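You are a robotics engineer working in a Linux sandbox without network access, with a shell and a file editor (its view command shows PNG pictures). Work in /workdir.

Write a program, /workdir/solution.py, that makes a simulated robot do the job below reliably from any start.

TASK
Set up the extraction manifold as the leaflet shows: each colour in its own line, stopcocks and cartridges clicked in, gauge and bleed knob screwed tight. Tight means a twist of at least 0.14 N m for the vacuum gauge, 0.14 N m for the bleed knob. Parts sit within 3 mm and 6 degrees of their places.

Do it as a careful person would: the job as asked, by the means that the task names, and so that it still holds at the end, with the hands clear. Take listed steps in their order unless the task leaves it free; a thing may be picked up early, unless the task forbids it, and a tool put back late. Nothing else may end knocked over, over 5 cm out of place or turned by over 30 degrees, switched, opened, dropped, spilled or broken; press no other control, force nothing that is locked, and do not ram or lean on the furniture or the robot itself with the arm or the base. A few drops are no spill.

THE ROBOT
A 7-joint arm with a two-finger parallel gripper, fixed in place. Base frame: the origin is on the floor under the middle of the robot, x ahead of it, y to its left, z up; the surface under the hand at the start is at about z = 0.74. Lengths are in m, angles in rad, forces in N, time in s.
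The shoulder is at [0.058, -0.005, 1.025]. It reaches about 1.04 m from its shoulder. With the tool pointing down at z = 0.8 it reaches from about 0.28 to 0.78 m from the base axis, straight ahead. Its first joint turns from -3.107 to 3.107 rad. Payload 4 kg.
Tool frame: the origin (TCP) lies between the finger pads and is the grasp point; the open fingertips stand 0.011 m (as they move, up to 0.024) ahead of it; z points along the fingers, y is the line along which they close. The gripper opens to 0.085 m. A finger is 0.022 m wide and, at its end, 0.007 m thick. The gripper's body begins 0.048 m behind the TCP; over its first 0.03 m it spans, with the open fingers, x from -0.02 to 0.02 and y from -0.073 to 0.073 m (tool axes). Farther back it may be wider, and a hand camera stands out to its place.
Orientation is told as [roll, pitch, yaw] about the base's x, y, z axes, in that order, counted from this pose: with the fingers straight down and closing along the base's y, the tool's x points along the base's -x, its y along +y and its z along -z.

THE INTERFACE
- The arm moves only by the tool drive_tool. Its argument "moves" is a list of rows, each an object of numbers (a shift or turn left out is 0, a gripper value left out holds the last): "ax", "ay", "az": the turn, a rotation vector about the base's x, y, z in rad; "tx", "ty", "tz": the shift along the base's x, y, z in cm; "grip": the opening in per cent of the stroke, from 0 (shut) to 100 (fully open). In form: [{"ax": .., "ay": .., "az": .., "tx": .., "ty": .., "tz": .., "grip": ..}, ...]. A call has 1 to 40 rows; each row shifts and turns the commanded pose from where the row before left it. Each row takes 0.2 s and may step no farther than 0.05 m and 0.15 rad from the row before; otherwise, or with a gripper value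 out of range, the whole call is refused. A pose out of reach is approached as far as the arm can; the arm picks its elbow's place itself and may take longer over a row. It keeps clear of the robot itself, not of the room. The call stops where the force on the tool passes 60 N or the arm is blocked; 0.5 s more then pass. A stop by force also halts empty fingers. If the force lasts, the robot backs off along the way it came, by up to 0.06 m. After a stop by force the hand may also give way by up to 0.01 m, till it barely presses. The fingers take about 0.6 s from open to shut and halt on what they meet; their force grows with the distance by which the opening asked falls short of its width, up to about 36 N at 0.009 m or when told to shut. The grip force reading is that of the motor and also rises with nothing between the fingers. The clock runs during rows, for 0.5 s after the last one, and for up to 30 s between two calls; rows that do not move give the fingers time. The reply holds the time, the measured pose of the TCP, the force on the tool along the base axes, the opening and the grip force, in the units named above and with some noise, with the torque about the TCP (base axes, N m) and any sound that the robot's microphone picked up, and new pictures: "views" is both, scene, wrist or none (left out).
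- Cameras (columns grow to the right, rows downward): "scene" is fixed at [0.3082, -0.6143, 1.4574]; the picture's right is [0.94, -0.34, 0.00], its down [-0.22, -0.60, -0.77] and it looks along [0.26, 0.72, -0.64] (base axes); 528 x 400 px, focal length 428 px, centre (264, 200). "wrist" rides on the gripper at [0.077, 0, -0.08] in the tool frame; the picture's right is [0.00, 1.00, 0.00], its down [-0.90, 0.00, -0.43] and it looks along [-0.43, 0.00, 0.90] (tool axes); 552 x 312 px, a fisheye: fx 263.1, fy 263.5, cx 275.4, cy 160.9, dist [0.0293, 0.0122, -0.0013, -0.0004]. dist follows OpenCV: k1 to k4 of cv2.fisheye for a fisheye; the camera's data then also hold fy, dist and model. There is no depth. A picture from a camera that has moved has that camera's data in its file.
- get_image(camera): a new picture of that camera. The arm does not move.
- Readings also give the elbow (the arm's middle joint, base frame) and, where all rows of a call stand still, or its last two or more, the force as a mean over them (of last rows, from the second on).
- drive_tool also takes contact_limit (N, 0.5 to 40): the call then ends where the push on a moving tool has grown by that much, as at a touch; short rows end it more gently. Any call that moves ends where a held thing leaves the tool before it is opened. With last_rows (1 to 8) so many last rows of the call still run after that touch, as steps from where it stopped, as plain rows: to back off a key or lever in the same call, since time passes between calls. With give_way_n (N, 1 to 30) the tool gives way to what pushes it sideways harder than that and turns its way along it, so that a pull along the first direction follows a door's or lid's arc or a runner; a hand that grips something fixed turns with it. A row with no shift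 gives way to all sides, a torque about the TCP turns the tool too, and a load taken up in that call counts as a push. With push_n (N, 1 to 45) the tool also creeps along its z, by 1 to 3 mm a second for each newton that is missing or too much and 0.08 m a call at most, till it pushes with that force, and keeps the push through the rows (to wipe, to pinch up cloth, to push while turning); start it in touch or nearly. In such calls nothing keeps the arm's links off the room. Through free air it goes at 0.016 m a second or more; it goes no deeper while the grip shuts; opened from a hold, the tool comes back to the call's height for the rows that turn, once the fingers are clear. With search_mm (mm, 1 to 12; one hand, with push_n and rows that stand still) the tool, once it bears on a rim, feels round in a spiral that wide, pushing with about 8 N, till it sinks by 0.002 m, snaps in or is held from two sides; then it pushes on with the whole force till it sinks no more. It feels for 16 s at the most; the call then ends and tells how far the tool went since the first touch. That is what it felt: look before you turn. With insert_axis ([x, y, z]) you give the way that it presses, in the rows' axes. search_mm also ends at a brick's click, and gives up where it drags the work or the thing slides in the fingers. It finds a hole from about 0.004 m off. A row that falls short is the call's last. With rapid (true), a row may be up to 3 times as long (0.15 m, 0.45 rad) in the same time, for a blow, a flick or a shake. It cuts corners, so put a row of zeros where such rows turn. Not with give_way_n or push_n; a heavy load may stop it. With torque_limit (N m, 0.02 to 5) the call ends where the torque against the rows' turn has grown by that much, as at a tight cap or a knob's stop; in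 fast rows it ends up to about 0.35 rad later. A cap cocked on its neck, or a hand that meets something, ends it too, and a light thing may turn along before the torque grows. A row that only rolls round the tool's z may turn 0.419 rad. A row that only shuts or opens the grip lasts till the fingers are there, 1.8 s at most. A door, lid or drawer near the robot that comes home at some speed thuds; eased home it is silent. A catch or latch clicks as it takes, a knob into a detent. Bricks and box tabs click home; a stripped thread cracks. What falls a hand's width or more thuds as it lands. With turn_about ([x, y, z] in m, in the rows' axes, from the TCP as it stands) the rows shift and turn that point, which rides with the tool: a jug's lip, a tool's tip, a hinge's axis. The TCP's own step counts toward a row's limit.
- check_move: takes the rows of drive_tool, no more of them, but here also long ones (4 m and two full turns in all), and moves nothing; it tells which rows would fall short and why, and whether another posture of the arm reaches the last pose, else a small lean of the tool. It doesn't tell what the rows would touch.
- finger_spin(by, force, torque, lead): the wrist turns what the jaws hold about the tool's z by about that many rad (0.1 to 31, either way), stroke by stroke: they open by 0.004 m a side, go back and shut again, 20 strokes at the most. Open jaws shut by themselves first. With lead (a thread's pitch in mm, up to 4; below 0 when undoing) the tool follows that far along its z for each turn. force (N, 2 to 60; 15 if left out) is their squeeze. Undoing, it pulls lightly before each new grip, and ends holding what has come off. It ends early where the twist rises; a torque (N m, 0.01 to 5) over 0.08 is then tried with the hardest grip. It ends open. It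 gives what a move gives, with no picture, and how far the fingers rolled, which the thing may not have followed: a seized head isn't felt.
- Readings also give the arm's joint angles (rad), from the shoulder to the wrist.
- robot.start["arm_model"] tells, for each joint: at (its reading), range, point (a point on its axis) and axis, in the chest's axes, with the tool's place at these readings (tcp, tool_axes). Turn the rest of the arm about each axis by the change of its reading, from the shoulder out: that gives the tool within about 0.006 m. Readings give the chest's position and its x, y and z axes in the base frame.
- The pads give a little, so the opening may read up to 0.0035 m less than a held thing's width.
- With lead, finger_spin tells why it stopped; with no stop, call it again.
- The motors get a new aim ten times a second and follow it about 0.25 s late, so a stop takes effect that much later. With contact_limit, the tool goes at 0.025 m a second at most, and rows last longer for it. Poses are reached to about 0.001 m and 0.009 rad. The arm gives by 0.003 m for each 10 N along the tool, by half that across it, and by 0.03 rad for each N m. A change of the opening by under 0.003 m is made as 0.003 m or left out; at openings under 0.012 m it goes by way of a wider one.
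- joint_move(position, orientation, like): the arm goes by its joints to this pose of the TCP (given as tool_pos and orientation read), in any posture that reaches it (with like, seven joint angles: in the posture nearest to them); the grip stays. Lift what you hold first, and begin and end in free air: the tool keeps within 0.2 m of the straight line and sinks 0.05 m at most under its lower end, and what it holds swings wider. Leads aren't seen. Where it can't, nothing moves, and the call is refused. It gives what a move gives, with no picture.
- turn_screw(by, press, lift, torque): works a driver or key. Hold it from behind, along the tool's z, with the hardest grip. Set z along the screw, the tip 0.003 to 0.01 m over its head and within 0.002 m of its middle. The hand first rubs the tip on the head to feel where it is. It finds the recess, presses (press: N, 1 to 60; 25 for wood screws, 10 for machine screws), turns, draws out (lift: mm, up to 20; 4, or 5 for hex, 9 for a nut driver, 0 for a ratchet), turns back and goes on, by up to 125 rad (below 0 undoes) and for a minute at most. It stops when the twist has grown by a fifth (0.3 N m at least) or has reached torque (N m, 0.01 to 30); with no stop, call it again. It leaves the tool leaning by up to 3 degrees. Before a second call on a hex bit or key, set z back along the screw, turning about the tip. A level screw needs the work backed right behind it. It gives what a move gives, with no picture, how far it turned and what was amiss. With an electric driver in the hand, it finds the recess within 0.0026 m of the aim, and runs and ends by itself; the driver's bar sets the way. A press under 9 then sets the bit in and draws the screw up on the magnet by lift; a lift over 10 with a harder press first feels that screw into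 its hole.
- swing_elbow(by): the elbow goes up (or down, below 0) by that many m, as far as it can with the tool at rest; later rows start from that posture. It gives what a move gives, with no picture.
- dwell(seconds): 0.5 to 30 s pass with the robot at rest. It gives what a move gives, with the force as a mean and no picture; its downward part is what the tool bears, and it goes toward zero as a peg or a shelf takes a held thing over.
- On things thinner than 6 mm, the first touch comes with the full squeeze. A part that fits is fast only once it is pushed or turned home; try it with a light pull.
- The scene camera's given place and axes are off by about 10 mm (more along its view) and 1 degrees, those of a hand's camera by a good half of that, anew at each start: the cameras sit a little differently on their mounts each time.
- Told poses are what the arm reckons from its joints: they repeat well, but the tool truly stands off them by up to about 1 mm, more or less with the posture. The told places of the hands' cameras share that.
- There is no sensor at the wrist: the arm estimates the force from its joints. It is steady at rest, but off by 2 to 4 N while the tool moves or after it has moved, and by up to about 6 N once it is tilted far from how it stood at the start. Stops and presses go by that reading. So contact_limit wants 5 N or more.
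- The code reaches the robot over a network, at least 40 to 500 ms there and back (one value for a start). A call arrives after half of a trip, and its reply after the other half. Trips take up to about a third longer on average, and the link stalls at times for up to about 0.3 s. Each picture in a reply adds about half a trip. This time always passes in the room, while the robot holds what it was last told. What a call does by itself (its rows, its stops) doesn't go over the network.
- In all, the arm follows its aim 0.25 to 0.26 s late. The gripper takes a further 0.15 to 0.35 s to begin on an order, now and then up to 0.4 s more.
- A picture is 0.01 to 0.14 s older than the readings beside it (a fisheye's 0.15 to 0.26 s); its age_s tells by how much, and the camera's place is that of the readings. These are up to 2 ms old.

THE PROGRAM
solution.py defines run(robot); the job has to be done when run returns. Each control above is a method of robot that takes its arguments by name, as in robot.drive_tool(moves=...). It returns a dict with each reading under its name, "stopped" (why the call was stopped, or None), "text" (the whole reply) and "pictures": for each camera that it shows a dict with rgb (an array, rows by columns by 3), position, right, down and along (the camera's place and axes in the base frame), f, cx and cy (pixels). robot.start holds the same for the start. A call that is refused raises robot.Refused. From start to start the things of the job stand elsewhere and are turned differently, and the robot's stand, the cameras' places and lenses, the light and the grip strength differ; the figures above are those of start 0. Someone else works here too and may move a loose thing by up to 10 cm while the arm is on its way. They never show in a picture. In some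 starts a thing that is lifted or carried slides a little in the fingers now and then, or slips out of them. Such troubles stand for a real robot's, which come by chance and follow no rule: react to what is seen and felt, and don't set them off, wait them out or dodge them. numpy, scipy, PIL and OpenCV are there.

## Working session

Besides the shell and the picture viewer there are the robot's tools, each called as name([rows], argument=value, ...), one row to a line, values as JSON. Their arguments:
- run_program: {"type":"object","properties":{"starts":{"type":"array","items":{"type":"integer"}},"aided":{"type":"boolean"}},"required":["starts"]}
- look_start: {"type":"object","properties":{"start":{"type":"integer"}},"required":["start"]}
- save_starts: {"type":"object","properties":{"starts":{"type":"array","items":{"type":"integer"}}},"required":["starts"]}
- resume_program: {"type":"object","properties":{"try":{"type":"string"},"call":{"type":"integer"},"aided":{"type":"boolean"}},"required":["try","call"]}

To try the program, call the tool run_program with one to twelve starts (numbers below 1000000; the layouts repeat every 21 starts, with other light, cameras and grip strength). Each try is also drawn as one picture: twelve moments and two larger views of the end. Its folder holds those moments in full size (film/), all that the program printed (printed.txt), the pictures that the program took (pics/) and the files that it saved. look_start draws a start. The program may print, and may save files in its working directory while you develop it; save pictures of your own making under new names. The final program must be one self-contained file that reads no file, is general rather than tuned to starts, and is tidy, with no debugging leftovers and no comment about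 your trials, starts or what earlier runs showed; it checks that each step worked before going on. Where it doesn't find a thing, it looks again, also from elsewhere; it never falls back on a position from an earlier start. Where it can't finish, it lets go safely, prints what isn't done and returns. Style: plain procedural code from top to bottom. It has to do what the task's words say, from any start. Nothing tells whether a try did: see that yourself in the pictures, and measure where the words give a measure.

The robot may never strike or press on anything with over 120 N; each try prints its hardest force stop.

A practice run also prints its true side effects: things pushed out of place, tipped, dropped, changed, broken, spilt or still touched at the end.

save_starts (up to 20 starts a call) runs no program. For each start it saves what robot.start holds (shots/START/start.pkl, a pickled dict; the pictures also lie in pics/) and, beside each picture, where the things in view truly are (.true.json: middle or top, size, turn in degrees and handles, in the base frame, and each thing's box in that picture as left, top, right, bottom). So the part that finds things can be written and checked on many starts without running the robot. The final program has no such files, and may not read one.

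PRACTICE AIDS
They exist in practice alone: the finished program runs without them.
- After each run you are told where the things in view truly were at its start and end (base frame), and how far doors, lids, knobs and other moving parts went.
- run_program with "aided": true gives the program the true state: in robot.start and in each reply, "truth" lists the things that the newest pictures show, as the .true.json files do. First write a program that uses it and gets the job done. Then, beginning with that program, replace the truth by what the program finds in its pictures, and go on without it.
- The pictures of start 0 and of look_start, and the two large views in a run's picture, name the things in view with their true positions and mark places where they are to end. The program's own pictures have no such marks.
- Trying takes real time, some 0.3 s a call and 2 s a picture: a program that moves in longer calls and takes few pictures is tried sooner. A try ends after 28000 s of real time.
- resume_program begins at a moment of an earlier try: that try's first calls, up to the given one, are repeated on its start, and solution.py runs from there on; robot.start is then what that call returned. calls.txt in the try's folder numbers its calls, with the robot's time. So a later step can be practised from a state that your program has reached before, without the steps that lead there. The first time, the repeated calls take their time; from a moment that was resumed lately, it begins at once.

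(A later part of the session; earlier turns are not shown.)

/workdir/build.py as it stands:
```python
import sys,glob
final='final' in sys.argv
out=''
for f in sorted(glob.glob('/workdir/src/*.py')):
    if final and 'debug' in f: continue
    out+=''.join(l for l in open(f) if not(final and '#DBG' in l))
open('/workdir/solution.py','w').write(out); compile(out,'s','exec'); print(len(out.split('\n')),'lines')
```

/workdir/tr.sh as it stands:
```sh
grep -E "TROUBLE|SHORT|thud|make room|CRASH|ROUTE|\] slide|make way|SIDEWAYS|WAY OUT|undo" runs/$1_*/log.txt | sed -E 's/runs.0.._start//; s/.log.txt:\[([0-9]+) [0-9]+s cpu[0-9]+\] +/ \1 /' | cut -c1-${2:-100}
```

```bash
cd /workdir && cut -c1-200 runs/063_start3012/log.txt | grep -v recheck | head -90
```

```text
[62 258s cpu0]   confirm #0 cup0 0.64 d 0.2,0.4,0.0 r 0.0,0.0,0.0 T:0.5,-0.3,0.0
[62 258s cpu0]   confirm #1 cup0 0.79 d -0.0,-0.1,0.0 r 0.0,0.0,0.0 T:0.5,-0.3,0.0
[62 258s cpu0] grip ('cup', 0) (10, False)
[71 283s cpu0]   grasp cup0 gap 0.0285 force 20.000 off [-0.6   0.57  0.11]
[73 316s cpu66]    REFUSED [0.46 0.22 0.92] [ 1.02  0.5   0.03  2.    1.05  0.93 -2.31] [0.32 0.34 0.92] [1.44 0.52 0.   1.96 0.94 1.05 0.77] 'it found no way there; nothing moved'
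[79 335s cpu66] PINCH ('cup', 0) 0
[85 353s cpu67]   confirm #3 cup0 0.65 d 0.5,6.7,-0.2 r 0.1,0.4,-0.3 T:-0.5,-1.0,-0.9 tilt90
[85 353s cpu68]   confirm #4 cup0 0.65 d -0.2,-0.0,0.3 r 28.7,-9.0,-0.2 T:-0.7,-0.9,-0.8 tilt90
[85 353s cpu68] grip ('cup', 0) (0, True)
[92 366s cpu68]   grasp cup0 gap 0.0475 force 17.900 off [0.5  0.36 0.46]
[94 369s cpu68] held 0.048 [([0.345, 0.338, 0.804], 91, -106.0), ([0.466, 0.029, 0.764], 0, 34.0), ([0.654, -0.189, 0.764], 0, -175.0), ([0.415, -0.15, 0.764], 0, -173.0)]
[99 378s cpu69] down [0.37 0.33 0.75] [([0.345, 0.332, 0.754], 91, -105.0), ([0.466, 0.029, 0.764], 0, 34.0), ([0.654, -0.189, 0.764], 0, -175.0), ([0.415, -0.15, 0.764], 0, -173.0)]
[99 378s cpu69] PINCH ('cup', 0) 15
[105 395s cpu69]   confirm #6 cup0 0.62 d -0.1,-0.5,-0.1 r 0.2,0.4,-0.7 T:-0.8,-0.1,0.2 tilt91
[105 395s cpu70]   confirm #7 cup0 0.62 d -0.1,0.1,0.1 r -0.1,-0.3,0.3 T:-1.0,-0.2,0.2 tilt91
[105 395s cpu71] grip ('cup', 0) (0, True)
[112 408s cpu71]   grasp cup0 gap 0.0505 force 18.700 off [ 0.06  0.62 -0.15]
[114 411s cpu71] held 0.051 [([0.344, 0.332, 0.805], 90, -106.0), ([0.466, 0.029, 0.764], 0, 34.0), ([0.654, -0.189, 0.764], 0, -175.0), ([0.415, -0.15, 0.764], 0, -173.0)]
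[119 421s cpu71] down [0.37 0.33 0.75] [([0.345, 0.333, 0.754], 91, -104.0), ([0.466, 0.029, 0.764], 0, 34.0), ([0.654, -0.189, 0.764], 0, -175.0), ([0.415, -0.15, 0.764], 0, -173.0)]
[125 437s cpu72]   confirm #9 cup1 0.79 d -0.2,-0.5,0.0 r 0.0,0.0,0.0 T:-0.3,-1.4,0.0
[125 437s cpu72]   confirm #10 cup1 0.81 d 0.0,-0.1,0.0 r 0.0,0.0,0.0 T:-0.2,-1.5,0.0
[125 437s cpu72] grip ('cup', 1) (12, False)
[134 454s cpu72]   grasp cup1 gap 0.0289 force 19.700 off [-0.04 -0.14 -0.39]
[136 488s cpu139]    REFUSED [ 0.64 -0.19  0.97] [-0.59  0.45 -0.14  1.89  1.91 -0.3  -1.54] [ 0.5  -0.36  0.97] [-0.98  0.44  0.    1.89 -1.2   0.64 -1.28] 'it found no way there; nothing moved'
[136 488s cpu139]    REFUSED [ 0.64 -0.19  0.97] [-0.59  0.45 -0.14  1.89  1.91 -0.3  -1.54] [ 0.49 -0.35  0.91] [-0.74  0.44  0.01  1.89 -0.15  0.21 -0.88] 'it found no way there; nothing moved'
[143 509s cpu139] PINCH ('cup', 1) 30
[149 527s cpu140]   confirm #12 cup1 0.58 d -0.4,6.1,-0.6 r -0.0,-0.1,1.5 T:-0.4,-1.1,-0.8 tilt90
[149 527s cpu141]   confirm #13 cup1 0.64 d -0.2,-0.1,0.0 r -0.1,-0.1,-0.4 T:-0.6,-1.0,-0.8 tilt90
[149 527s cpu141] grip ('cup', 1) (15, True)
[156 542s cpu141]   grasp cup1 gap 0.0505 force 19.200 off [-0.07 -0.12 -0.65]
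[158 545s cpu141] held 0.051 [([0.345, 0.333, 0.754], 91, -104.0), ([0.466, 0.029, 0.764], 0, 34.0), ([0.525, -0.352, 0.804], 89, 84.0), ([0.415, -0.15, 0.764], 0, -173.0)]
[163 554s cpu142] down [ 0.52 -0.36  0.75] [([0.345, 0.333, 0.754], 91, -104.0), ([0.466, 0.029, 0.764], 0, 34.0), ([0.495, -0.357, 0.754], 90, 83.0), ([0.415, -0.15, 0.764], 0, -173.0)]
[163 554s cpu142] PINCH ('cup', 1) 45
[168 567s cpu142]   confirm #15 cup1 0.55 d -0.7,-0.2,-0.2 r 0.0,0.1,-0.5 T:-0.8,-0.4,0.2 tilt90
[175 586s cpu145]   seek #16 cup1 0.53 d -0.7,-0.1,-0.2 r -0.0,-0.1,-0.5 at 0.518 -0.360 0.754 173 lying T:-0.9,-0.3,0.2 tilt90
[180 602s cpu146]   confirm #17 cup1 0.54 d 0.5,-0.1,-0.1 r 0.1,0.2,0.1 T:-0.4,-0.5,0.2 tilt90
[180 602s cpu147]   confirm #18 cup1 0.62 d -0.2,-0.2,0.2 r -0.1,-0.6,-0.1 T:-0.6,-0.6,0.2 tilt90
[180 602s cpu147] grip ('cup', 1) (16, True)
[187 616s cpu147]   grasp cup1 gap 0.0403 force 19.600 off [-0.57  0.96 -0.03]
[189 619s cpu147] held 0.040 [([0.345, 0.333, 0.754], 91, -104.0), ([0.466, 0.029, 0.764], 0, 34.0), ([0.496, -0.357, 0.805], 90, 83.0), ([0.415, -0.15, 0.764], 0, -173.0)]
[194 629s cpu148] down [ 0.52 -0.36  0.75] [([0.345, 0.333, 0.754], 91, -104.0), ([0.466, 0.029, 0.764], 0, 34.0), ([0.496, -0.357, 0.754], 90, 84.0), ([0.415, -0.15, 0.764], 0, -173.0)]
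[200 644s cpu148]   confirm #20 cup2 0.78 d -0.1,0.0,0.0 r 0.0,0.0,0.0 T:0.0,-0.1,0.0
[200 644s cpu148]   confirm #21 cup2 0.81 d -0.1,-0.2,0.0 r 0.0,0.0,0.0 T:-0.1,-0.3,0.0
[200 644s cpu148] grip ('cup', 2) (15, False)
[209 661s cpu148]   grasp cup2 gap 0.0289 force 19.200 off [-0.12 -0.31 -0.49]
[211 694s cpu211]    REFUSED [ 0.4  -0.16  0.9 ] [-1.05  0.53 -0.01  2.09 -0.93  1.01  2.54] [ 0.34 -0.2   0.9 ] [-1.15  0.62  0.    1.89 -0.62  1.26 -0.51] 'it found no way there; nothing moved'
[217 713s cpu211] PINCH ('cup', 2) 60
[223 729s cpu211]   confirm #23 cup2 0.60 d -0.4,-0.6,-0.3 r -20.7,-40.5,-0.8 T:0.3,-1.3,0.2 tilt90
[223 729s cpu212]   confirm #24 cup2 0.63 d -0.3,0.1,-0.0 r -0.0,0.1,0.2 T:0.1,-1.3,0.2 tilt90
[223 729s cpu213] grip ('cup', 2) (52, True)
[232 748s cpu213]   grasp cup2 gap 0.0380 force 19.100 off [-0.48 -0.29  0.28]
[234 750s cpu213] held 0.038 [([0.345, 0.333, 0.754], 91, -104.0), ([0.466, 0.029, 0.764], 0, 34.0), ([0.496, -0.357, 0.754], 90, 84.0), ([0.344, -0.177, 0.805], 90, -28.0)]
[239 760s cpu214] down [ 0.36 -0.16  0.75] [([0.345, 0.333, 0.754], 91, -104.0), ([0.466, 0.029, 0.764], 0, 34.0), ([0.496, -0.357, 0.754], 90, 84.0), ([0.345, -0.176, 0.754], 90, -27.0)]
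[239 760s cpu214] PINCH ('cup', 2) 75
[245 774s cpu214]   confirm #26 cup2 0.61 d 0.1,0.3,0.3 r -0.0,0.1,-0.9 T:0.1,-0.7,0.2 tilt90
[245 774s cpu215]   confirm #27 cup2 0.65 d -0.4,-0.1,-0.1 r -0.1,0.0,0.4 T:-0.2,-0.8,0.2 tilt90
[245 774s cpu215] grip ('cup', 2) (17, True)
[252 786s cpu215]   grasp cup2 gap 0.0300 force 18.900 off [-0.28 -0.2  -0.18]
[254 789s cpu216] held 0.030 [([0.345, 0.333, 0.754], 91, -104.0), ([0.466, 0.029, 0.764], 0, 34.0), ([0.496, -0.357, 0.754], 90, 84.0), ([0.345, -0.177, 0.804], 90, -31.0)]
[261 803s cpu217] down [ 0.48 -0.16  0.75] [([0.345, 0.333, 0.754], 91, -104.0), ([0.466, 0.029, 0.764], 0, 34.0), ([0.496, -0.357, 0.754], 90, 84.0), ([0.465, -0.177, 0.754], 90, -54.0)]
[267 822s cpu217]   confirm #29 cup3 0.78 d -0.2,0.6,0.0 r 0.0,0.0,0.0 T:0.5,-0.1,0.0
[267 822s cpu217]   confirm #30 cup3 0.80 d 0.1,-0.2,0.0 r 0.0,0.0,0.0 T:0.6,-0.3,0.0
[267 822s cpu217] grip ('cup', 3) (8, False)
[276 845s cpu217]   grasp cup3 gap 0.0289 force 20.700 off [0.32 0.49 1.31]
[283 894s cpu280] PINCH ('cup', 3) 0
[289 910s cpu281]   confirm #32 cup3 0.60 d -1.0,-0.8,-0.2 r 27.8,53.5,-0.1 T:-0.1,-1.3,-0.8 tilt90
[289 910s cpu282]   confirm #33 cup3 0.63 d -0.3,-0.1,0.0 r -0.0,-0.1,0.1 T:-0.4,-1.4,-0.8 tilt90
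[289 910s cpu282] grip ('cup', 3) (25, True)
[298 926s cpu282]   grasp cup3 gap 0.0479 force 19.500 off [ 0.98 -0.37 -0.18]
[300 929s cpu282] held 0.048 [([0.345, 0.333, 0.754], 91, -104.0), ([0.343, -0.178, 0.805], 88, -27.0), ([0.496, -0.357, 0.754], 90, 84.0), ([0.465, -0.177, 0.754], 90, -54.0)]
[305 939s cpu283] down [ 0.36 -0.16  0.75] [([0.345, 0.333, 0.754], 91, -104.0), ([0.347, -0.178, 0.755], 90, -27.0), ([0.496, -0.357, 0.754], 90, 84.0), ([0.465, -0.177, 0.754], 90, -54.0)]
[305 939s cpu283] PINCH ('cup', 3) 30
[311 955s cpu283]   confirm #35 cup3 0.63 d 2.0,-1.5,0.0 r -0.1,0.3,0.0 T:0.2,-0.9,-0.8 tilt90
[311 955s cpu284]   confirm #36 cup3 0.66 d 0.0,-0.3,0.0 r 0.0,-0.0,0.0 T:0.2,-1.2,-0.8 tilt90
[311 955s cpu284] grip ('cup', 3) (50, True)
[320 973s cpu285]   grasp cup3 gap 0.0505 force 19.300 off [-0.46  0.14 -0.62]
[322 976s cpu285] held 0.051 [([0.345, 0.333, 0.754], 91, -104.0), ([0.347, -0.179, 0.805], 89, -26.0), ([0.496, -0.357, 0.754], 90, 84.0), ([0.465, -0.177, 0.754], 90, -54.0)]
[327 985s cpu285] down [ 0.36 -0.16  0.75] [([0.345, 0.333, 0.754], 91, -104.0), ([0.346, -0.178, 0.755], 90, -26.0), ([0.496, -0.357, 0.754], 90, 84.0), ([0.465, -0.177, 0.754], 90, -54.0)]
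[328 988s cpu285] END pics 57
```

```bash
cd /workdir && python3 build.py && rm -rf src_064 && cp -r src src_064 && df -h /workdir | tail -1
```

```text
1975 lines
/dev/vda        252G  9.5G   72G  12% /
```

run_program(starts=[3014,3015,3016,3017,3018,3019,3020,3021,3022,3023,3025,3033], aided=true)

```text
start 3014: the program ran to its end; ended at 2452 s after 868 calls; force stops 0; side effects: spe tap blue on the floor; picture: runs/064_start3014/film.png
truly, at the start (base frame, m): glass vacuum chamber middle [0.589, 0.078, 0.794], turned -90.0 degrees; tube carrier middle [0.417, 0.364, 0.783], turned 75.0 degrees; chamber lid middle [0.372, 0.105, 0.76], turned -105.0 degrees; collection tube middle [0.625, 0.339, 0.784], turned -65.0 degrees; sample cup middle [0.37, -0.197, 0.764], turned 39.0 degrees; collection tube middle [0.585, 0.422, 0.784], turned -65.0 degrees; sample cup middle [0.499, -0.091, 0.764], turned 172.0 degrees; collection tube middle [0.644, 0.297, 0.784], turned -65.0 degrees; sample cup middle [0.665, -0.226, 0.764], turned 60.0 degrees; collection tube middle [0.605, 0.38, 0.784], turned -65.0 degrees; sample cup middle [0.621, -0.093, 0.764], turned -156.0 degrees; stopcock middle [0.5, 0.08, 0.746], turned 102.0 degrees; sorbent cartridge middle [0.601, 0.276, 0.779], turned -65.0 degrees; stopcock middle [0.677, -0.042, 0.746], turned -154.0 degrees; sorbent cartridge middle [0.581, 0.318, 0.779], turned -65.0 degrees; stopcock middle [0.448, -0.197, 0.746], turned 77.0 degrees
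truly, at the end (base frame, m): glass vacuum chamber middle [0.566, 0.077, 0.794], turned -97.0 degrees; tube carrier middle [0.56, 0.108, 0.794], turned -97.0 degrees; chamber lid middle [0.561, 0.11, 0.861], turned -97.0 degrees; sample cup middle [0.37, -0.197, 0.764], turned 39.0 degrees; sample cup middle [0.499, -0.091, 0.764], turned 172.0 degrees; sample cup middle [0.665, -0.226, 0.764], turned 60.0 degrees; collection tube middle [0.551, 0.036, 0.797], turned -7.0 degrees; sample cup middle [0.621, -0.093, 0.764], turned -156.0 degrees; stopcock middle [0.566, 0.182, 0.879], turned -97.0 degrees; sorbent cartridge middle [0.6, 0.276, 0.779], turned -65.0 degrees; stopcock middle [0.561, 0.142, 0.879], turned -97.0 degrees; sorbent cartridge middle [0.581, 0.318, 0.779], turned -65.0 degrees; stopcock middle [0.553, 0.078, 0.879], turned -97.0 degrees; sorbent cartridge middle [0.542, 0.401, 0.779], turned -65.0 degrees; sorbent cartridge middle [0.561, 0.36, 0.779], turned -65.0 degrees; vacuum gauge middle [0.573, -0.053, 0.836], turned 101.0 degrees
Stopped at: stopcock of the blue line: the stopcock of the blue line can't be found. Not done: stopcock of the

start 3015: the program ran to its end; ended at 2226 s after 810 calls; force stops 0; side effects: none; picture: runs/064_start3015/film.png
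truly, at the start (base frame, m): glass vacuum chamber middle [0.571, 0.087, 0.794], turned -87.0 degrees; tube carrier middle [0.388, 0.322, 0.783], turned -175.0 degrees; chamber lid middle [0.393, 0.138, 0.76], turned -106.0 degrees; collection tube middle [0.645, 0.337, 0.784], turned -84.0 degrees; sample cup middle [0.406, -0.2, 0.764], turned 138.0 degrees; collection tube middle [0.636, 0.428, 0.784], turned -84.0 degrees; sample cup middle [0.69, -0.212, 0.764], turned 96.0 degrees; collection tube middle [0.65, 0.291, 0.784], turned -84.0 degrees; sample cup middle [0.632, -0.33, 0.764], turned -104.0 degrees; collection tube middle [0.641, 0.382, 0.784], turned -84.0 degrees; sample cup middle [0.383, -0.311, 0.764], turned 156.0 degrees; stopcock middle [0.523, -0.257, 0.746], turned -150.0 degrees; sorbent cartridge middle [0.602, 0.286, 0.779], turned -84.0 degrees; stopcock middle [0.694, -0.089, 0.746], turned 36.0 degrees; sorbent cartridge middle [0.597, 0.332, 0.779], turned -84.0 degrees; stopcock middle [0.484, -0.268, 0.746], turned 55.0 degrees
truly, at the end (base frame, m): glass vacuum chamber middle [0.571, 0.087, 0.794], turned -87.0 degrees; tube carrier middle [0.56, 0.116, 0.794], turned -87.0 degrees; chamber lid middle [0.559, 0.117, 0.861], turned -87.0 degrees; sample cup middle [0.562, 0.044, 0.969], turned -99.0 degrees; sample cup middle [0.556, 0.19, 0.969], turned -125.0 degrees; sample cup middle [0.558, 0.149, 0.969], turned 3.0 degrees; sample cup middle [0.561, 0.085, 0.969], turned -158.0 degrees; stopcock middle [0.552, 0.189, 0.879], turned -87.0 degrees; sorbent cartridge middle [0.556, 0.189, 0.924], turned -117.0 degrees; stopcock middle [0.554, 0.149, 0.879], turned -88.0 degrees; sorbent cartridge middle [0.558, 0.149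, 0.924], turned -72.0 degrees; stopcock middle [0.557, 0.085, 0.879], turned -87.0 degrees; sorbent cartridge middle [0.561, 0.085, 0.924], turned -26.0 degrees; stopcock middle [0.559, 0.045, 0.879], turned -87.0 degrees; sorbent cartridge middle [0.562, 0.045, 0.924], turned -172.0 degrees; vacuum gauge middle [0.599, -0.041, 0.836], turned 42.0 degrees
The manifold is set up.

start 3016: the program ran to its end; ended at 2269 s after 818 calls; force stops 0; side effects: none; picture: runs/064_start3016/film.png
truly, at the start (base frame, m): glass vacuum chamber middle [0.589, 0.128, 0.794], turned -90.0 degrees; tube carrier middle [0.432, 0.437, 0.783], turned 145.0 degrees; chamber lid middle [0.447, 0.206, 0.76], turned -94.0 degrees; collection tube middle [0.642, 0.389, 0.784], turned -109.0 degrees; sample cup middle [0.441, -0.068, 0.764], turned 150.0 degrees; collection tube middle [0.671, 0.477, 0.784], turned -109.0 degrees; sample cup middle [0.684, -0.007, 0.764], turned -76.0 degrees; collection tube middle [0.627, 0.346, 0.784], turned -109.0 degrees; sample cup middle [0.56, -0.303, 0.764], turned -55.0 degrees; collection tube middle [0.656, 0.433, 0.784], turned -109.0 degrees; sample cup middle [0.499, -0.136, 0.764], turned 171.0 degrees; stopcock middle [0.707, -0.124, 0.746], turned 88.0 degrees; sorbent cartridge middle [0.581, 0.361, 0.779], turned -109.0 degrees; stopcock middle [0.694, 0.061, 0.746], turned 34.0 degrees; sorbent cartridge middle [0.596, 0.405, 0.779], turned -109.0 degrees; stopcock middle [0.484, 0.023, 0.746], turned 5.0 degrees
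truly, at the end (base frame, m): glass vacuum chamber middle [0.57, 0.14, 0.794], turned -92.0 degrees; tube carrier middle [0.562, 0.172, 0.794], turned -92.0 degrees; chamber lid middle [0.561, 0.172, 0.861], turned -92.0 degrees; sample cup middle [0.559, 0.101, 0.969], turned -106.0 degrees; sample cup middle [0.564, 0.245, 0.969], turned 13.0 degrees; sample cup middle [0.56, 0.14, 0.969], turned -27.0 degrees; sample cup middle [0.562, 0.204, 0.969], turned -101.0 degrees; stopcock middle [0.559, 0.244, 0.879], turned -91.0 degrees; sorbent cartridge middle [0.563, 0.244, 0.924], turned -119.0 degrees; stopcock middle [0.558, 0.204, 0.879], turned -92.0 degrees; sorbent cartridge middle [0.562, 0.204, 0.924], turned -78.0 degrees; stopcock middle [0.557, 0.14, 0.879], turned -92.0 degrees; sorbent cartridge middle [0.56, 0.14, 0.924], turned -134.0 degrees; stopcock middle [0.556, 0.1, 0.879], turned -92.0 degrees; sorbent cartridge middle [0.559, 0.1, 0.924], turned -90.0 degrees; vacuum gauge middle [0.589, 0.011, 0.836], turned -122.0 degrees
The manifold is set up.

start 3017: the program ran to its end; ended at 2504 s after 930 calls; force stops 0; side effects: none; picture: runs/064_start3017/film.png
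truly, at the start (base frame, m): glass vacuum chamber middle [0.628, -0.003, 0.794], turned -92.0 degrees; tube carrier middle [0.378, 0.236, 0.783], turned 16.0 degrees; chamber lid middle [0.434, -0.015, 0.76], turned -90.0 degrees; collection tube middle [0.621, 0.231, 0.784], turned -96.0 degrees; sample cup middle [0.474, -0.33, 0.764], turned -94.0 degrees; collection tube middle [0.631, 0.323, 0.784], turned -96.0 degrees; sample cup middle [0.526, -0.087, 0.764], turned 93.0 degrees; collection tube middle [0.617, 0.185, 0.784], turned -96.0 degrees; sample cup middle [0.347, -0.159, 0.764], turned -126.0 degrees; collection tube middle [0.626, 0.277, 0.784], turned -96.0 degrees; sample cup middle [0.347, -0.291, 0.764], turned -168.0 degrees; stopcock middle [0.57, -0.362, 0.748], turned -102.0 degrees; sorbent cartridge middle [0.569, 0.191, 0.779], turned -96.0 degrees; stopcock middle [0.649, -0.22, 0.746], turned 111.0 degrees; sorbent cartridge middle [0.574, 0.236, 0.779], turned -96.0 degrees; stopcock middle [0.646, -0.183, 0.746], turned 135.0 degrees
truly, at the end (base frame, m): glass vacuum chamber middle [0.563, -0.005, 0.794], turned -105.0 degrees; tube carrier middle [0.561, 0.028, 0.794], turned -105.0 degrees; chamber lid middle [0.562, 0.028, 0.861], turned -105.0 degrees; sample cup middle [0.571, 0.06, 0.969], turned 26.0 degrees; sample cup middle [0.581, 0.098, 0.969], turned 78.0 degrees; sample cup middle [0.555, -0.003, 0.969], turned -96.0 degrees; sample cup middle [0.544, -0.041, 0.969], turned 94.0 degrees; stopcock middle [0.577, 0.099, 0.879], turned -105.0 degrees; sorbent cartridge middle [0.581, 0.098, 0.924], turned -165.0 degrees; stopcock middle [0.567, 0.06, 0.879], turned -105.0 degrees; sorbent cartridge middle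 [0.57, 0.059, 0.924], turned -91.0 degrees; sorbent cartridge middle [0.554, -0.003, 0.924], turned -136.0 degrees; stopcock middle [0.54, -0.041, 0.879], turned -105.0 degrees; sorbent cartridge middle [0.544, -0.041, 0.924], turned -75.0 degrees; vacuum gauge middle [0.551, -0.135, 0.836], turned -16.0 degrees; bleed knob middle [0.485, -0.117, 0.835], turned 119.0 degrees
The manifold is set up.

start 3018: the program ran to its end; ended at 2251 s after 871 calls; force stops 0; side effects: none; picture: runs/064_start3018/film.png
truly, at the start (base frame, m): glass vacuum chamber middle [0.589, 0.078, 0.794], turned -90.0 degrees; tube carrier middle [0.492, 0.371, 0.783], turned 89.0 degrees; chamber lid middle [0.418, 0.088, 0.76], turned -96.0 degrees; collection tube middle [0.683, 0.35, 0.784], turned -70.0 degrees; sample cup middle [0.669, -0.197, 0.764], turned -26.0 degrees; collection tube middle [0.652, 0.436, 0.784], turned -70.0 degrees; sample cup middle [0.345, -0.077, 0.764], turned 59.0 degrees; collection tube middle [0.699, 0.306, 0.784], turned -70.0 degrees; sample cup middle [0.414, -0.194, 0.764], turned 8.0 degrees; collection tube middle [0.668, 0.393, 0.784], turned -70.0 degrees; sample cup middle [0.594, -0.33, 0.754], turned 3.0 degrees; stopcock middle [0.679, 0.109, 0.746], turned -165.0 degrees; sorbent cartridge middle [0.654, 0.29, 0.779], turned -70.0 degrees; stopcock middle [0.505, -0.271, 0.746], turned 9.0 degrees; sorbent cartridge middle [0.638, 0.333, 0.779], turned -70.0 degrees; stopcock middle [0.501, -0.304, 0.746], turned 54.0 degrees
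truly, at the end (base frame, m): glass vacuum chamber middle [0.589, 0.078, 0.794], turned -90.0 degrees; tube carrier middle [0.579, 0.111, 0.794], turned -90.0 degrees; chamber lid middle [0.579, 0.109, 0.861], turned -90.0 degrees; sample cup middle [0.579, 0.181, 0.969], turned 49.0 degrees; sample cup middle [0.579, 0.077, 0.969], turned 89.0 degrees; sample cup middle [0.579, 0.141, 0.969], turned 128.0 degrees; sample cup middle [0.579, 0.036, 0.969], turned -154.0 degrees; stopcock middle [0.576, 0.181, 0.879], turned -90.0 degrees; sorbent cartridge middle [0.579, 0.181, 0.924], turned -120.0 degrees; stopcock middle [0.576, 0.141, 0.879], turned -90.0 degrees; sorbent cartridge middle [0.579, 0.141, 0.924], turned -75.0 degrees; stopcock middle [0.576, 0.077, 0.879], turned -90.0 degrees; sorbent cartridge middle [0.579, 0.077, 0.924], turned -134.0 degrees; stopcock middle [0.576, 0.037, 0.879], turned -90.0 degrees; sorbent cartridge middle [0.579, 0.037, 0.924], turned -33.0 degrees; vacuum gauge middle [0.611, -0.05, 0.836], turned -74.0 degrees
The manifold is set up.

start 3019: the program ran to its end; ended at 2054 s after 797 calls; force stops 0; side effects: none; picture: runs/064_start3019/film.png
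truly, at the start (base frame, m): glass vacuum chamber middle [0.59, 0.061, 0.794], turned -92.0 degrees; tube carrier middle [0.387, 0.322, 0.783], turned 157.0 degrees; chamber lid middle [0.391, 0.027, 0.76], turned 175.0 degrees; collection tube middle [0.661, 0.339, 0.784], turned -62.0 degrees; sample cup middle [0.394, -0.351, 0.764], turned 58.0 degrees; collection tube middle [0.617, 0.42, 0.784], turned -62.0 degrees; sample cup middle [0.58, -0.131, 0.764], turned 16.0 degrees; collection tube middle [0.683, 0.298, 0.784], turned -62.0 degrees; sample cup middle [0.318, -0.133, 0.764], turned 72.0 degrees; collection tube middle [0.639, 0.379, 0.784], turned -62.0 degrees; sample cup middle [0.661, -0.427, 0.764], turned 143.0 degrees; stopcock middle [0.467, -0.341, 0.746], turned 158.0 degrees; sorbent cartridge middle [0.641, 0.276, 0.779], turned -62.0 degrees; stopcock middle [0.462, -0.192, 0.746], turned 77.0 degrees; sorbent cartridge middle [0.619, 0.316, 0.779], turned -62.0 degrees; stopcock middle [0.438, -0.272, 0.746], turned 85.0 degrees
truly, at the end (base frame, m): glass vacuum chamber middle [0.59, 0.061, 0.794], turned -92.0 degrees; tube carrier middle [0.581, 0.092, 0.794], turned -92.0 degrees; chamber lid middle [0.582, 0.094, 0.861], turned -92.0 degrees; sample cup middle [0.579, 0.021, 0.969], turned -105.0 degrees; sample cup middle [0.585, 0.166, 0.969], turned 118.0 degrees; sample cup middle [0.581, 0.062, 0.969], turned 115.0 degrees; sample cup middle [0.583, 0.125, 0.969], turned -99.0 degrees; stopcock middle [0.581, 0.166, 0.879], turned -92.0 degrees; sorbent cartridge middle [0.585, 0.165, 0.924], turned -123.0 degrees; stopcock middle [0.579, 0.126, 0.879], turned -92.0 degrees; sorbent cartridge middle [0.583, 0.125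, 0.924], turned 27.0 degrees; stopcock middle [0.577, 0.062, 0.879], turned -92.0 degrees; sorbent cartridge middle [0.58, 0.062, 0.924], turned -18.0 degrees; stopcock middle [0.575, 0.022, 0.879], turned -92.0 degrees; sorbent cartridge middle [0.579, 0.022, 0.924], turned -33.0 degrees; vacuum gauge middle [0.608, -0.068, 0.836], turned -20.0 degrees
The manifold is set up.

start 3020: the program ran to its end; ended at 2138 s after 825 calls; force stops 0; side effects: none; picture: runs/064_start3020/film.png
truly, at the start (base frame, m): glass vacuum chamber middle [0.589, -0.122, 0.794], turned -90.0 degrees; tube carrier middle [0.55, 0.177, 0.783], turned 107.0 degrees; chamber lid middle [0.383, -0.218, 0.76], turned 154.0 degrees; collection tube middle [0.739, 0.133, 0.784], turned -116.0 degrees; sample cup middle [0.696, -0.112, 0.764], turned -166.0 degrees; collection tube middle [0.779, 0.215, 0.784], turned -116.0 degrees; sample cup middle [0.666, -0.508, 0.764], turned 67.0 degrees; collection tube middle [0.719, 0.091, 0.784], turned -116.0 degrees; sample cup middle [0.426, -0.518, 0.764], turned -133.0 degrees; collection tube middle [0.759, 0.174, 0.784], turned -116.0 degrees; sample cup middle [0.68, -0.317, 0.764], turned 0.0 degrees; stopcock middle [0.498, -0.401, 0.746], turned -35.0 degrees; sorbent cartridge middle [0.675, 0.112, 0.779], turned -116.0 degrees; stopcock middle [0.609, -0.345, 0.77], turned -74.0 degrees; sorbent cartridge middle [0.695, 0.153, 0.779], turned -116.0 degrees; stopcock middle [0.643, -0.301, 0.746], turned -33.0 degrees
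truly, at the end (base frame, m): glass vacuum chamber middle [0.572, -0.085, 0.794], turned -115.0 degrees; tube carrier middle [0.576, -0.053, 0.794], turned -115.0 degrees; chamber lid middle [0.577, -0.052, 0.861], turned -115.0 degrees; sample cup middle [0.608, 0.013, 0.969], turned -161.0 degrees; sample cup middle [0.563, -0.081, 0.969], turned 87.0 degrees; sample cup middle [0.546, -0.118, 0.969], turned -10.0 degrees; collection tube middle [0.546, -0.119, 0.797], turned 110.0 degrees; sample cup middle [0.59, -0.024, 0.969], turned 150.0 degrees; stopcock middle [0.604, 0.014, 0.879], turned -115.0 degrees; sorbent cartridge middle [0.607, 0.013, 0.924], turned -145.0 degrees; stopcock middle [0.587, -0.022, 0.879], turned -116.0 degrees; sorbent cartridge middle [0.59, -0.023, 0.924], turned -100.0 degrees; stopcock middle [0.56, -0.08, 0.879], turned -115.0 degrees; sorbent cartridge middle [0.563, -0.081, 0.924], turned -117.0 degrees; stopcock middle [0.543, -0.116, 0.879], turned -115.0 degrees; sorbent cartridge middle [0.546, -0.118, 0.924], turned -85.0 degrees
The manifold is set up.

start 3021: the program ran to its end; ended at 2210 s after 889 calls; force stops 0; side effects: none; picture: runs/064_start3021/film.png
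truly, at the start (base frame, m): glass vacuum chamber middle [0.764, 0.147, 0.794], turned -85.0 degrees; tube carrier middle [0.399, 0.196, 0.783], turned -169.0 degrees; chamber lid middle [0.478, -0.008, 0.76], turned -100.0 degrees; collection tube middle [0.633, 0.173, 0.784], turned -90.0 degrees; sample cup middle [0.357, -0.361, 0.764], turned -40.0 degrees; collection tube middle [0.633, 0.265, 0.784], turned -90.0 degrees; sample cup middle [0.484, -0.402, 0.764], turned -5.0 degrees; collection tube middle [0.634, 0.127, 0.784], turned -90.0 degrees; sample cup middle [0.631, -0.236, 0.764], turned -173.0 degrees; collection tube middle [0.633, 0.219, 0.784], turned -90.0 degrees; sample cup middle [0.494, -0.19, 0.764], turned -9.0 degrees; stopcock middle [0.65, -0.555, 0.746], turned 78.0 degrees; sorbent cartridge middle [0.586, 0.127, 0.779], turned -90.0 degrees; stopcock middle [0.48, -0.46, 0.746], turned 16.0 degrees; sorbent cartridge middle [0.585, 0.173, 0.779], turned -90.0 degrees; stopcock middle [0.664, -0.469, 0.746], turned -12.0 degrees
truly, at the end (base frame, m): glass vacuum chamber middle [0.648, -0.042, 0.794], turned -117.0 degrees; tube carrier middle [0.654, -0.01, 0.794], turned -117.0 degrees; chamber lid middle [0.654, -0.009, 0.861], turned -117.0 degrees; sample cup middle [0.621, -0.074, 0.969], turned 82.0 degrees; sample cup middle [0.687, 0.054, 0.969], turned 44.0 degrees; sample cup middle [0.669, 0.019, 0.969], turned -41.0 degrees; collection tube middle [0.62, -0.074, 0.797], turned -42.0 degrees; sample cup middle [0.639, -0.038, 0.969], turned 83.0 degrees; sorbent cartridge middle [0.686, 0.055, 0.924], turned 169.0 degrees; stopcock middle [0.665, 0.021, 0.879], turned -117.0 degrees; sorbent cartridge middle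 [0.669, 0.019, 0.924], turned -115.0 degrees; sorbent cartridge middle [0.64, -0.038, 0.924], turned -29.0 degrees; stopcock middle [0.618, -0.072, 0.879], turned -117.0 degrees; sorbent cartridge middle [0.621, -0.074, 0.924], turned -72.0 degrees; vacuum gauge middle [0.61, -0.167, 0.836], turned 4.0 degrees; bleed knob middle [0.55, -0.136, 0.835], turned 40.0 degrees
The manifold is set up.

start 3022: the program ran to its end; ended at 2101 s after 767 calls; force stops 0; side effects: none; picture: runs/064_start3022/film.png
truly, at the start (base frame, m): glass vacuum chamber middle [0.619, 0.036, 0.794], turned -91.0 degrees; tube carrier middle [0.784, 0.293, 0.783], turned 101.0 degrees; chamber lid middle [0.385, 0.065, 0.76], turned 176.0 degrees; collection tube middle [0.578, 0.312, 0.784], turned -71.0 degrees; sample cup middle [0.669, -0.194, 0.77], turned 48.0 degrees; collection tube middle [0.548, 0.399, 0.784], turned -71.0 degrees; sample cup middle [0.327, -0.327, 0.764], turned -94.0 degrees; collection tube middle [0.593, 0.269, 0.784], turned -71.0 degrees; sample cup middle [0.514, -0.235, 0.764], turned 121.0 degrees; collection tube middle [0.563, 0.356, 0.784], turned -71.0 degrees; sample cup middle [0.494, -0.293, 0.764], turned 51.0 degrees; stopcock middle [0.346, -0.062, 0.746], turned 152.0 degrees; sorbent cartridge middle [0.548, 0.253, 0.779], turned -71.0 degrees; stopcock middle [0.453, -0.215, 0.746], turned 114.0 degrees; sorbent cartridge middle [0.533, 0.296, 0.779], turned -71.0 degrees; stopcock middle [0.491, -0.056, 0.746], turned 61.0 degrees
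truly, at the end (base frame, m): glass vacuum chamber middle [0.619, 0.036, 0.794], turned -91.0 degrees; tube carrier middle [0.61, 0.068, 0.794], turned -91.0 degrees; chamber lid middle [0.611, 0.067, 0.861], turned -91.0 degrees; sample cup middle [0.612, 0.099, 0.969], turned 93.0 degrees; sample cup middle [0.611, -0.005, 0.969], turned -123.0 degrees; sample cup middle [0.612, 0.14, 0.969], turned -165.0 degrees; collection tube middle [0.609, -0.004, 0.797], turned -15.0 degrees; sample cup middle [0.611, 0.035, 0.969], turned 80.0 degrees; stopcock middle [0.608, 0.139, 0.879], turned -90.0 degrees; sorbent cartridge middle [0.612, 0.139, 0.924], turned -136.0 degrees; stopcock middle [0.608, 0.099, 0.879], turned -91.0 degrees; sorbent cartridge middle [0.612, 0.099, 0.924], turned -76.0 degrees; stopcock middle [0.607, 0.035, 0.879], turned -91.0 degrees; sorbent cartridge middle [0.611, 0.035, 0.924], turned -29.0 degrees; stopcock middle [0.607, -0.005, 0.879], turned -90.0 degrees; sorbent cartridge middle [0.611, -0.005, 0.924], turned -167.0 degrees
The manifold is set up.

start 3023: the program ran to its end; ended at 2193 s after 886 calls; force stops 0; side effects: none; picture: runs/064_start3023/film.png
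truly, at the start (base frame, m): glass vacuum chamber middle [0.716, 0.192, 0.794], turned 0.0 degrees; tube carrier middle [0.384, 0.38, 0.783], turned -125.0 degrees; chamber lid middle [0.394, 0.173, 0.76], turned -156.0 degrees; collection tube middle [0.599, 0.426, 0.784], turned -78.0 degrees; sample cup middle [0.337, -0.048, 0.764], turned 146.0 degrees; collection tube middle [0.579, 0.516, 0.784], turned -78.0 degrees; sample cup middle [0.469, -0.078, 0.764], turned -102.0 degrees; collection tube middle [0.609, 0.381, 0.784], turned -78.0 degrees; sample cup middle [0.654, -0.006, 0.764], turned 87.0 degrees; collection tube middle [0.589, 0.471, 0.784], turned -78.0 degrees; sample cup middle [0.676, -0.216, 0.764], turned -23.0 degrees; stopcock middle [0.578, 0.076, 0.746], turned 56.0 degrees; sorbent cartridge middle [0.562, 0.371, 0.779], turned -78.0 degrees; stopcock middle [0.689, -0.177, 0.746], turned -75.0 degrees; sorbent cartridge middle [0.552, 0.416, 0.779], turned -78.0 degrees; stopcock middle [0.642, -0.308, 0.746], turned 52.0 degrees
truly, at the end (base frame, m): glass vacuum chamber middle [0.561, 0.186, 0.794], turned -1.0 degrees; tube carrier middle [0.528, 0.176, 0.794], turned -1.0 degrees; chamber lid middle [0.529, 0.177, 0.861], turned -1.0 degrees; sample cup middle [0.601, 0.177, 0.969], turned 161.0 degrees; sample cup middle [0.561, 0.177, 0.969], turned -72.0 degrees; sample cup middle [0.499, 0.178, 0.969], turned 86.0 degrees; sample cup middle [0.458, 0.179, 0.969], turned 140.0 degrees; stopcock middle [0.457, 0.175, 0.879], turned -1.0 degrees; sorbent cartridge middle [0.458, 0.179, 0.924], turned -123.0 degrees; stopcock middle [0.497, 0.174, 0.879], turned -1.0 degrees; sorbent cartridge middle [0.498, 0.178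, 0.924], turned -124.0 degrees; stopcock middle [0.561, 0.173, 0.879], turned -1.0 degrees; sorbent cartridge middle [0.561, 0.177, 0.924], turned -17.0 degrees; stopcock middle [0.601, 0.173, 0.879], turned -1.0 degrees; sorbent cartridge middle [0.601, 0.176, 0.924], turned -106.0 degrees; vacuum gauge middle [0.69, 0.208, 0.836], turned -73.0 degrees
The manifold is set up.

start 3025: the program ran to its end; ended at 2608 s after 850 calls; force stops 0; side effects: none; picture: runs/064_start3025/film.png
truly, at the start (base frame, m): glass vacuum chamber middle [0.624, 0.134, 0.794], turned 93.0 degrees; tube carrier middle [0.423, 0.337, 0.783], turned 97.0 degrees; chamber lid middle [0.414, 0.141, 0.76], turned 16.0 degrees; collection tube middle [0.671, 0.412, 0.784], turned -79.0 degrees; sample cup middle [0.43, -0.087, 0.764], turned 36.0 degrees; collection tube middle [0.653, 0.502, 0.784], turned -79.0 degrees; sample cup middle [0.516, -0.172, 0.764], turned 167.0 degrees; collection tube middle [0.68, 0.367, 0.784], turned -79.0 degrees; sample cup middle [0.638, -0.277, 0.764], turned -160.0 degrees; collection tube middle [0.662, 0.457, 0.784], turned -79.0 degrees; sample cup middle [0.598, -0.372, 0.764], turned 24.0 degrees; stopcock middle [0.659, -0.029, 0.746], turned 47.0 degrees; sorbent cartridge middle [0.633, 0.358, 0.779], turned -79.0 degrees; stopcock middle [0.534, -0.096, 0.746], turned 26.0 degrees; sorbent cartridge middle [0.624, 0.403, 0.779], turned -79.0 degrees; stopcock middle [0.439, -0.002, 0.746], turned -59.0 degrees
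truly, at the end (base frame, m): glass vacuum chamber middle [0.623, 0.147, 0.794], turned 92.0 degrees; tube carrier middle [0.633, 0.117, 0.794], turned 92.0 degrees; chamber lid middle [0.633, 0.117, 0.861], turned 93.0 degrees; sample cup middle [0.63, 0.189, 0.969], turned 128.0 degrees; sample cup middle [0.635, 0.085, 0.969], turned -100.0 degrees; sample cup middle [0.632, 0.149, 0.969], turned -97.0 degrees; sample cup middle [0.636, 0.045, 0.969], turned 131.0 degrees; stopcock middle [0.64, 0.045, 0.879], turned 91.0 degrees; sorbent cartridge middle [0.637, 0.045, 0.924], turned -134.0 degrees; stopcock middle [0.638, 0.085, 0.879], turned 92.0 degrees; sorbent cartridge middle [0.635, 0.085, 0.924], turned -74.0 degrees; stopcock middle [0.635, 0.149, 0.879], turned 93.0 degrees; sorbent cartridge middle [0.632, 0.149, 0.924], turned -130.0 degrees; stopcock middle [0.633, 0.189, 0.879], turned 94.0 degrees; sorbent cartridge middle [0.63, 0.189, 0.924], turned -43.0 degrees; vacuum gauge middle [0.595, 0.275, 0.836], turned -33.0 degrees
The manifold is set up.

start 3033: the program ran to its end; ended at 2282 s after 832 calls; force stops 0; side effects: none; picture: runs/064_start3033/film.png
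truly, at the start (base frame, m): glass vacuum chamber middle [0.6, 0.111, 0.794], turned -86.0 degrees; tube carrier middle [0.461, 0.4, 0.783], turned 119.0 degrees; chamber lid middle [0.363, 0.16, 0.76], turned 83.0 degrees; collection tube middle [0.7, 0.368, 0.784], turned -74.0 degrees; sample cup middle [0.472, 0.212, 0.764], turned -10.0 degrees; collection tube middle [0.675, 0.456, 0.784], turned -74.0 degrees; sample cup middle [0.466, 0.03, 0.764], turned 34.0 degrees; collection tube middle [0.712, 0.323, 0.784], turned -74.0 degrees; sample cup middle [0.654, -0.189, 0.764], turned -175.0 degrees; collection tube middle [0.687, 0.412, 0.784], turned -74.0 degrees; sample cup middle [0.415, -0.15, 0.764], turned -173.0 degrees; stopcock middle [0.416, -0.067, 0.746], turned 155.0 degrees; sorbent cartridge middle [0.666, 0.31, 0.779], turned -74.0 degrees; stopcock middle [0.486, -0.051, 0.746], turned 76.0 degrees; sorbent cartridge middle [0.654, 0.355, 0.779], turned -74.0 degrees; stopcock middle [0.656, -0.259, 0.746], turned 91.0 degrees
truly, at the end (base frame, m): glass vacuum chamber middle [0.6, 0.111, 0.794], turned -86.0 degrees; tube carrier middle [0.589, 0.142, 0.794], turned -86.0 degrees; chamber lid middle [0.588, 0.141, 0.861], turned -86.0 degrees; sample cup middle [0.583, 0.214, 0.969], turned -146.0 degrees; sample cup middle [0.59, 0.109, 0.969], turned 173.0 degrees; sample cup middle [0.586, 0.173, 0.969], turned -51.0 degrees; sample cup middle [0.591, 0.069, 0.969], turned -56.0 degrees; stopcock middle [0.58, 0.213, 0.879], turned -86.0 degrees; sorbent cartridge middle [0.583, 0.213, 0.924], turned -129.0 degrees; stopcock middle [0.582, 0.173, 0.879], turned -85.0 degrees; sorbent cartridge middle [0.586, 0.173, 0.924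], turned -84.0 degrees; stopcock middle [0.586, 0.109, 0.879], turned -87.0 degrees; sorbent cartridge middle [0.59, 0.109, 0.924], turned -70.0 degrees; stopcock middle [0.589, 0.069, 0.879], turned -86.0 degrees; sorbent cartridge middle [0.592, 0.069, 0.924], turned -41.0 degrees; vacuum gauge middle [0.631, -0.015, 0.836], turned 153.0 degrees
The manifold is set up.
```

```bash
cd /workdir; sh tr.sh 064 130; grep -n "STEP stopcock3" -A45 runs/064_start3014/log.txt | cut -c1-170
```

```text
3014 67 make way ('stopcock', 0) 1 [0.58 0.11] -1.573
3014 96 slide 2 [0.58 0.11] -1.571 [0.56 0.11] -1.691 [ 0.02 -0.04  0.11]
3014 111 make room early [('stopcock', 1)]
3014 152 TROUBLE ('carrier',) the fingers missed it
3014 353 TROUBLE ('bleed knob',) it slipped out of the fingers
3014 634 HEARD ['heard: thud']
3014 634 TROUBLE ('stopcock', 3) it slipped out of the fingers
3014 669 HEARD ['heard: thud']
3014 669 TROUBLE ('stopcock', 3) it slipped out of the fingers
3014 670 HEARD ['heard: thud, thud']
3014 829 TROUBLE ('stopcock', 3) the stopcock of the blue line can't be found
3015 61 make room early [('stopcock', 1), ('stopcock', 3)]
3015 88 make room early [('stopcock', 3)]
3016 61 slide 2 [0.58 0.16] -1.569 [0.56 0.18] -1.569 [ 0.02 -0.04  0.11]
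3016 76 make room early [('stopcock', 1), ('stopcock', 2), ('stopcock', 3)]
3016 104 make room early [('stopcock', 2), ('stopcock', 3)]
3016 130 make room early [('stopcock', 3)]
3017 59 make way ('lid',) 4 [0.56 0.03] -1.838
3017 82 make way ('cup', 0) 4 [0.56 0.03] -1.838
3017 109 slide 4 [0.62 0.03] -1.598 [0.56 0.03] -1.838 [ 0.02 -0.04  0.11]
3017 123 make room early [('stopcock', 2)]
3018 67 make room early [('stopcock', 0)]
3019 740 HEARD ['heard: thud']
3019 740 TROUBLE ('cup', 3) it slipped out of the fingers
3019 768 WAY OUT [0.02 0.   0.  ]
3020 59 slide 5 [ 0.58 -0.09] -1.571 [ 0.58 -0.05] -2.051 [0.02 0.04 0.11]
3020 237 TROUBLE ('lid',) it slipped out of the fingers
3020 283 TROUBLE ('bleed knob',) it slipped out of the fingers
3021 63 slide 11 [0.75 0.18] -1.477 [ 0.65 -0.02] -2.077 [ 0.02 -0.04  0.11]
3021 329 HEARD ['heard: thud']
3021 329 TROUBLE ('stopcock', 0) it slipped out of the fingers
3021 363 HEARD ['heard: thud']
3021 363 TROUBLE ('stopcock', 0) it slipped out of the fingers
3022 59 make room early [('stopcock', 2)]
3023 61 make way ('lid',) 9 [0.53 0.18] 0.007
3023 84 slide 9 [0.69 0.18] 0.007 [0.53 0.18] 0.007 [ 0.02 -0.04  0.11]
3023 99 make room early [('stopcock', 0)]
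3025 61 slide 2 [0.64 0.1 ] 1.632 [0.64 0.12] 1.632 [0.02 0.04 0.11]
3025 76 make room early [('stopcock', 0), ('stopcock', 3)]
3025 105 make room early [('stopcock', 3)]
282:[618 1770s cpu136] STEP stopcock3
283-[624 1787s cpu137]   confirm #167 stopcock3 0.74 d -0.1,-0.2,-0.0 r -2.0,2.6,-1.2 T:none
284-[624 1787s cpu138]   confirm #168 stopcock3 0.75 d 0.0,0.1,0.2 r -0.9,-0.1,0.4 T:none
285-[624 1787s cpu138] grip ('stopcock', 3) (150, True)
286-[627 1793s cpu139]   recheck #169 stopcock3 0.78 d 0.1,0.1,-0.1 r -0.0,-0.0,-0.0 T:none
287-[631 1798s cpu139]   grasp stopcock3 gap 0.0357 force 17.700 off [-0.75  0.28  0.42]
288-[634 1806s cpu142]    HEARD ['heard: thud']
289-[634 1806s cpu142]    STOP the held thing left the tool; the commanded pose is now the measured one [-2.1, -2.2, -1.0]
290-[634 1806s cpu142] TROUBLE ('stopcock', 3) it slipped out of the fingers
291-[643 1831s cpu144]   confirm #170 stopcock3 0.00 d 0.0,0.0,0.0 r 0.0,0.0,-0.0 T:none
292-[650 1851s cpu149]   seek #171 stopcock3 0.80 d -22.6,-152.9,-0.0 r 3.8,-3.2,21.6 at 0.486 -0.318 0.747 150 lying T:none
293-[657 1870s cpu152]   confirm #172 stopcock3 0.70 d 0.5,0.7,-0.4 r -2.2,2.9,-0.9 T:none
294-[657 1870s cpu156]   confirm #173 stopcock3 0.76 d -0.1,0.1,0.0 r -1.7,0.9,0.4 T:none
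295-[657 1870s cpu156] grip ('stopcock', 3) (0, False)
296-[662 1886s cpu156]   recheck #174 stopcock3 0.71 d 0.5,0.0,-0.1 r -0.0,-0.0,0.0 T:none
297-[666 1891s cpu156]   grasp stopcock3 gap 0.0112 force 29.800 off [-0.13 -0.56  0.29]
298-[669 1896s cpu156]    HEARD ['heard: thud']
299-[669 1896s cpu156]    STOP the held thing left the tool; the commanded pose is now the measured one [-0.8, -2.1, 1.0]
300-[669 1896s cpu156] TROUBLE ('stopcock', 3) it slipped out of the fingers
301-[670 1898s cpu156]    HEARD ['heard: thud, thud']
302-[678 1914s cpu159]   confirm #175 stopcock3 0.00 d 0.0,-0.0,0.0 r 0.0,-0.0,0.0 T:none
303-[685 1933s cpu162]   seek #176 stopcock3 0.21 d 19.5,323.1,147.9 r -63.5,-66.9,-20.8 at 0.506 0.006 0.894 -35 lying T:none
304-[689 1947s cpu164]   confirm #177 stopcock3 0.05 d 10.5,-3.6,-40.5 r 73.5,-164.3,0.0 T:none
305-[701 1972s cpu164]    REFUSED [0.37 0.12 1.03] [ 0.58 -0.18 -0.03  2.16  0.34  0.82 -0.8 ] [ 0.37 -0.1   1.03] [-0.55 -0.21  0.    2.18 -0.32  0.81  0.73] 'it found n
306-[702 1976s cpu164]    REFUSED [0.37 0.01 1.02] [ 0.02 -0.2  -0.01  2.17  0.02  0.81 -0.04] [ 0.37 -0.1   1.03] [-0.55 -0.21  0.    2.18 -0.32  0.81  0.73] 'it found n
307-[703 1978s cpu164]    REFUSED [ 0.37 -0.05  1.03] [-0.24 -0.21  0.01  2.18 -0.14  0.81  0.34] [ 0.37 -0.1   1.03] [-0.55 -0.21  0.    2.18 -0.32  0.81  0.73] 'it foun
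308-[703 1978s cpu164]    REFUSED [ 0.37 -0.05  1.03] [-0.24 -0.21  0.01  2.18 -0.14  0.81  0.34] [ 0.37 -0.08  1.03] [-0.44 -0.21 -0.    2.18 -0.25  0.81  0.58] 'it foun
309-[703 1978s cpu164]    REFUSED [ 0.37 -0.05  1.03] [-0.24 -0.21  0.01  2.18 -0.14  0.81  0.34] [ 0.37 -0.07  1.03] [-0.38 -0.21 -0.    2.18 -0.22  0.81  0.5 ] 'it foun
310-[703 1978s cpu164]    REFUSED [ 0.37 -0.05  1.03] [-0.24 -0.21  0.01  2.18 -0.14  0.81  0.34] [ 0.37 -0.06  1.03] [-0.32 -0.21 -0.01  2.18 -0.19  0.81  0.42] 'it foun
311-[704 1979s cpu164]    REFUSED [ 0.37 -0.06  1.03] [-0.24 -0.21  0.07  2.18 -0.17  0.81  0.41] [ 0.37 -0.07  1.03] [-0.38 -0.21 -0.    2.18 -0.22  0.81  0.5 ] 'it foun
312-[705 1980s cpu164]    REFUSED [ 0.37 -0.07  1.03] [-0.25 -0.21  0.1   2.18 -0.17  0.8   0.45] [ 0.37 -0.08  1.03] [-0.44 -0.21 -0.    2.18 -0.25  0.81  0.58] 'it foun
313-[706 1981s cpu164]    REFUSED [ 0.37 -0.08  1.03] [-0.26 -0.22  0.15  2.19 -0.2   0.79  0.53] [ 0.37 -0.1   1.03] [-0.55 -0.21  0.    2.18 -0.32  0.81  0.73] 'it foun
314-[706 1981s cpu164]    REFUSED [ 0.37 -0.08  1.03] [-0.26 -0.22  0.15  2.19 -0.2   0.79  0.53] [ 0.37 -0.09  1.03] [-0.49 -0.21 -0.    2.18 -0.28  0.81  0.65] 'it foun
315-[707 1982s cpu164]    REFUSED [ 0.37 -0.09  1.03] [-0.26 -0.22  0.19  2.18 -0.21  0.8   0.57] [ 0.37 -0.1   1.03] [-0.55 -0.21  0.    2.18 -0.32  0.81  0.73] 'it foun
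316-[719 2000s cpu172]   seek #178 stopcock3 0.29 d 65.9,347.0,107.1 r 89.4,33.6,-62.1 at 0.552 0.030 0.854 -130 T:none
317-[723 2024s cpu174]   confirm #179 stopcock3 0.24 d -2.1,22.6,13.0 r 88.2,-35.9,53.9 T:none
318-[723 2024s cpu181]   seek #180 stopcock3 0.20 d 8.6,-486.7,-78.6 r -44.6,174.3,1.6 at 0.561 -0.457 0.775 159 lying T:none
319-[730 2060s cpu182]   confirm #181 stopcock3 0.15 d 1.0,1.5,0.0 r 0.0,0.0,-2.5 T:none
320-[743 2088s cpu190]   seek #182 stopcock3 0.31 d 72.6,368.7,107.0 r -22.2,93.6,66.1 at 0.559 0.052 0.854 34 T:none
321-[747 2109s cpu191]   confirm #183 stopcock3 0.28 d -2.6,-7.0,-0.1 r -0.4,0.9,-16.5 T:none
322-[747 2109s cpu194]   confirm #184 stopcock3 0.26 d 0.8,-1.9,-0.1 r 0.4,-0.9,-22.7 T:none
323-[747 2109s cpu201]   seek #185 stopcock3 0.18 d -34.1,-35.8,0.5 r 1.4,1.8,105.4 at 0.522 0.009 0.854 123 T:none
324-[751 2134s cpu202]   confirm #186 stopcock3 0.05 d 5.4,-5.2,-0.1 r 1.0,0.6,113.6 T:none
325-[751 2134s cpu210]   seek #187 stopcock3 0.11 d 22.5,187.6,40.4 r -169.1,58.6,-0.1 at 0.545 0.196 0.894 18 lying T:-20.0,11.2,-2.1 -154.6deg
326-[755 2158s cpu211]   confirm #188 stopcock3 0.05 d 5.1,-7.7,-40.5 r -158.8,84.7,0.2 T:-12.6,7.7,-7.6 -157.5deg
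327-[755 2158s cpu219]   seek #189 stopcock3 0.06 d -15.8,-32.2,0.0 r -0.0,-0.0,-95.4 at 0.529 0.164 0.894 -77 lying T:none
```

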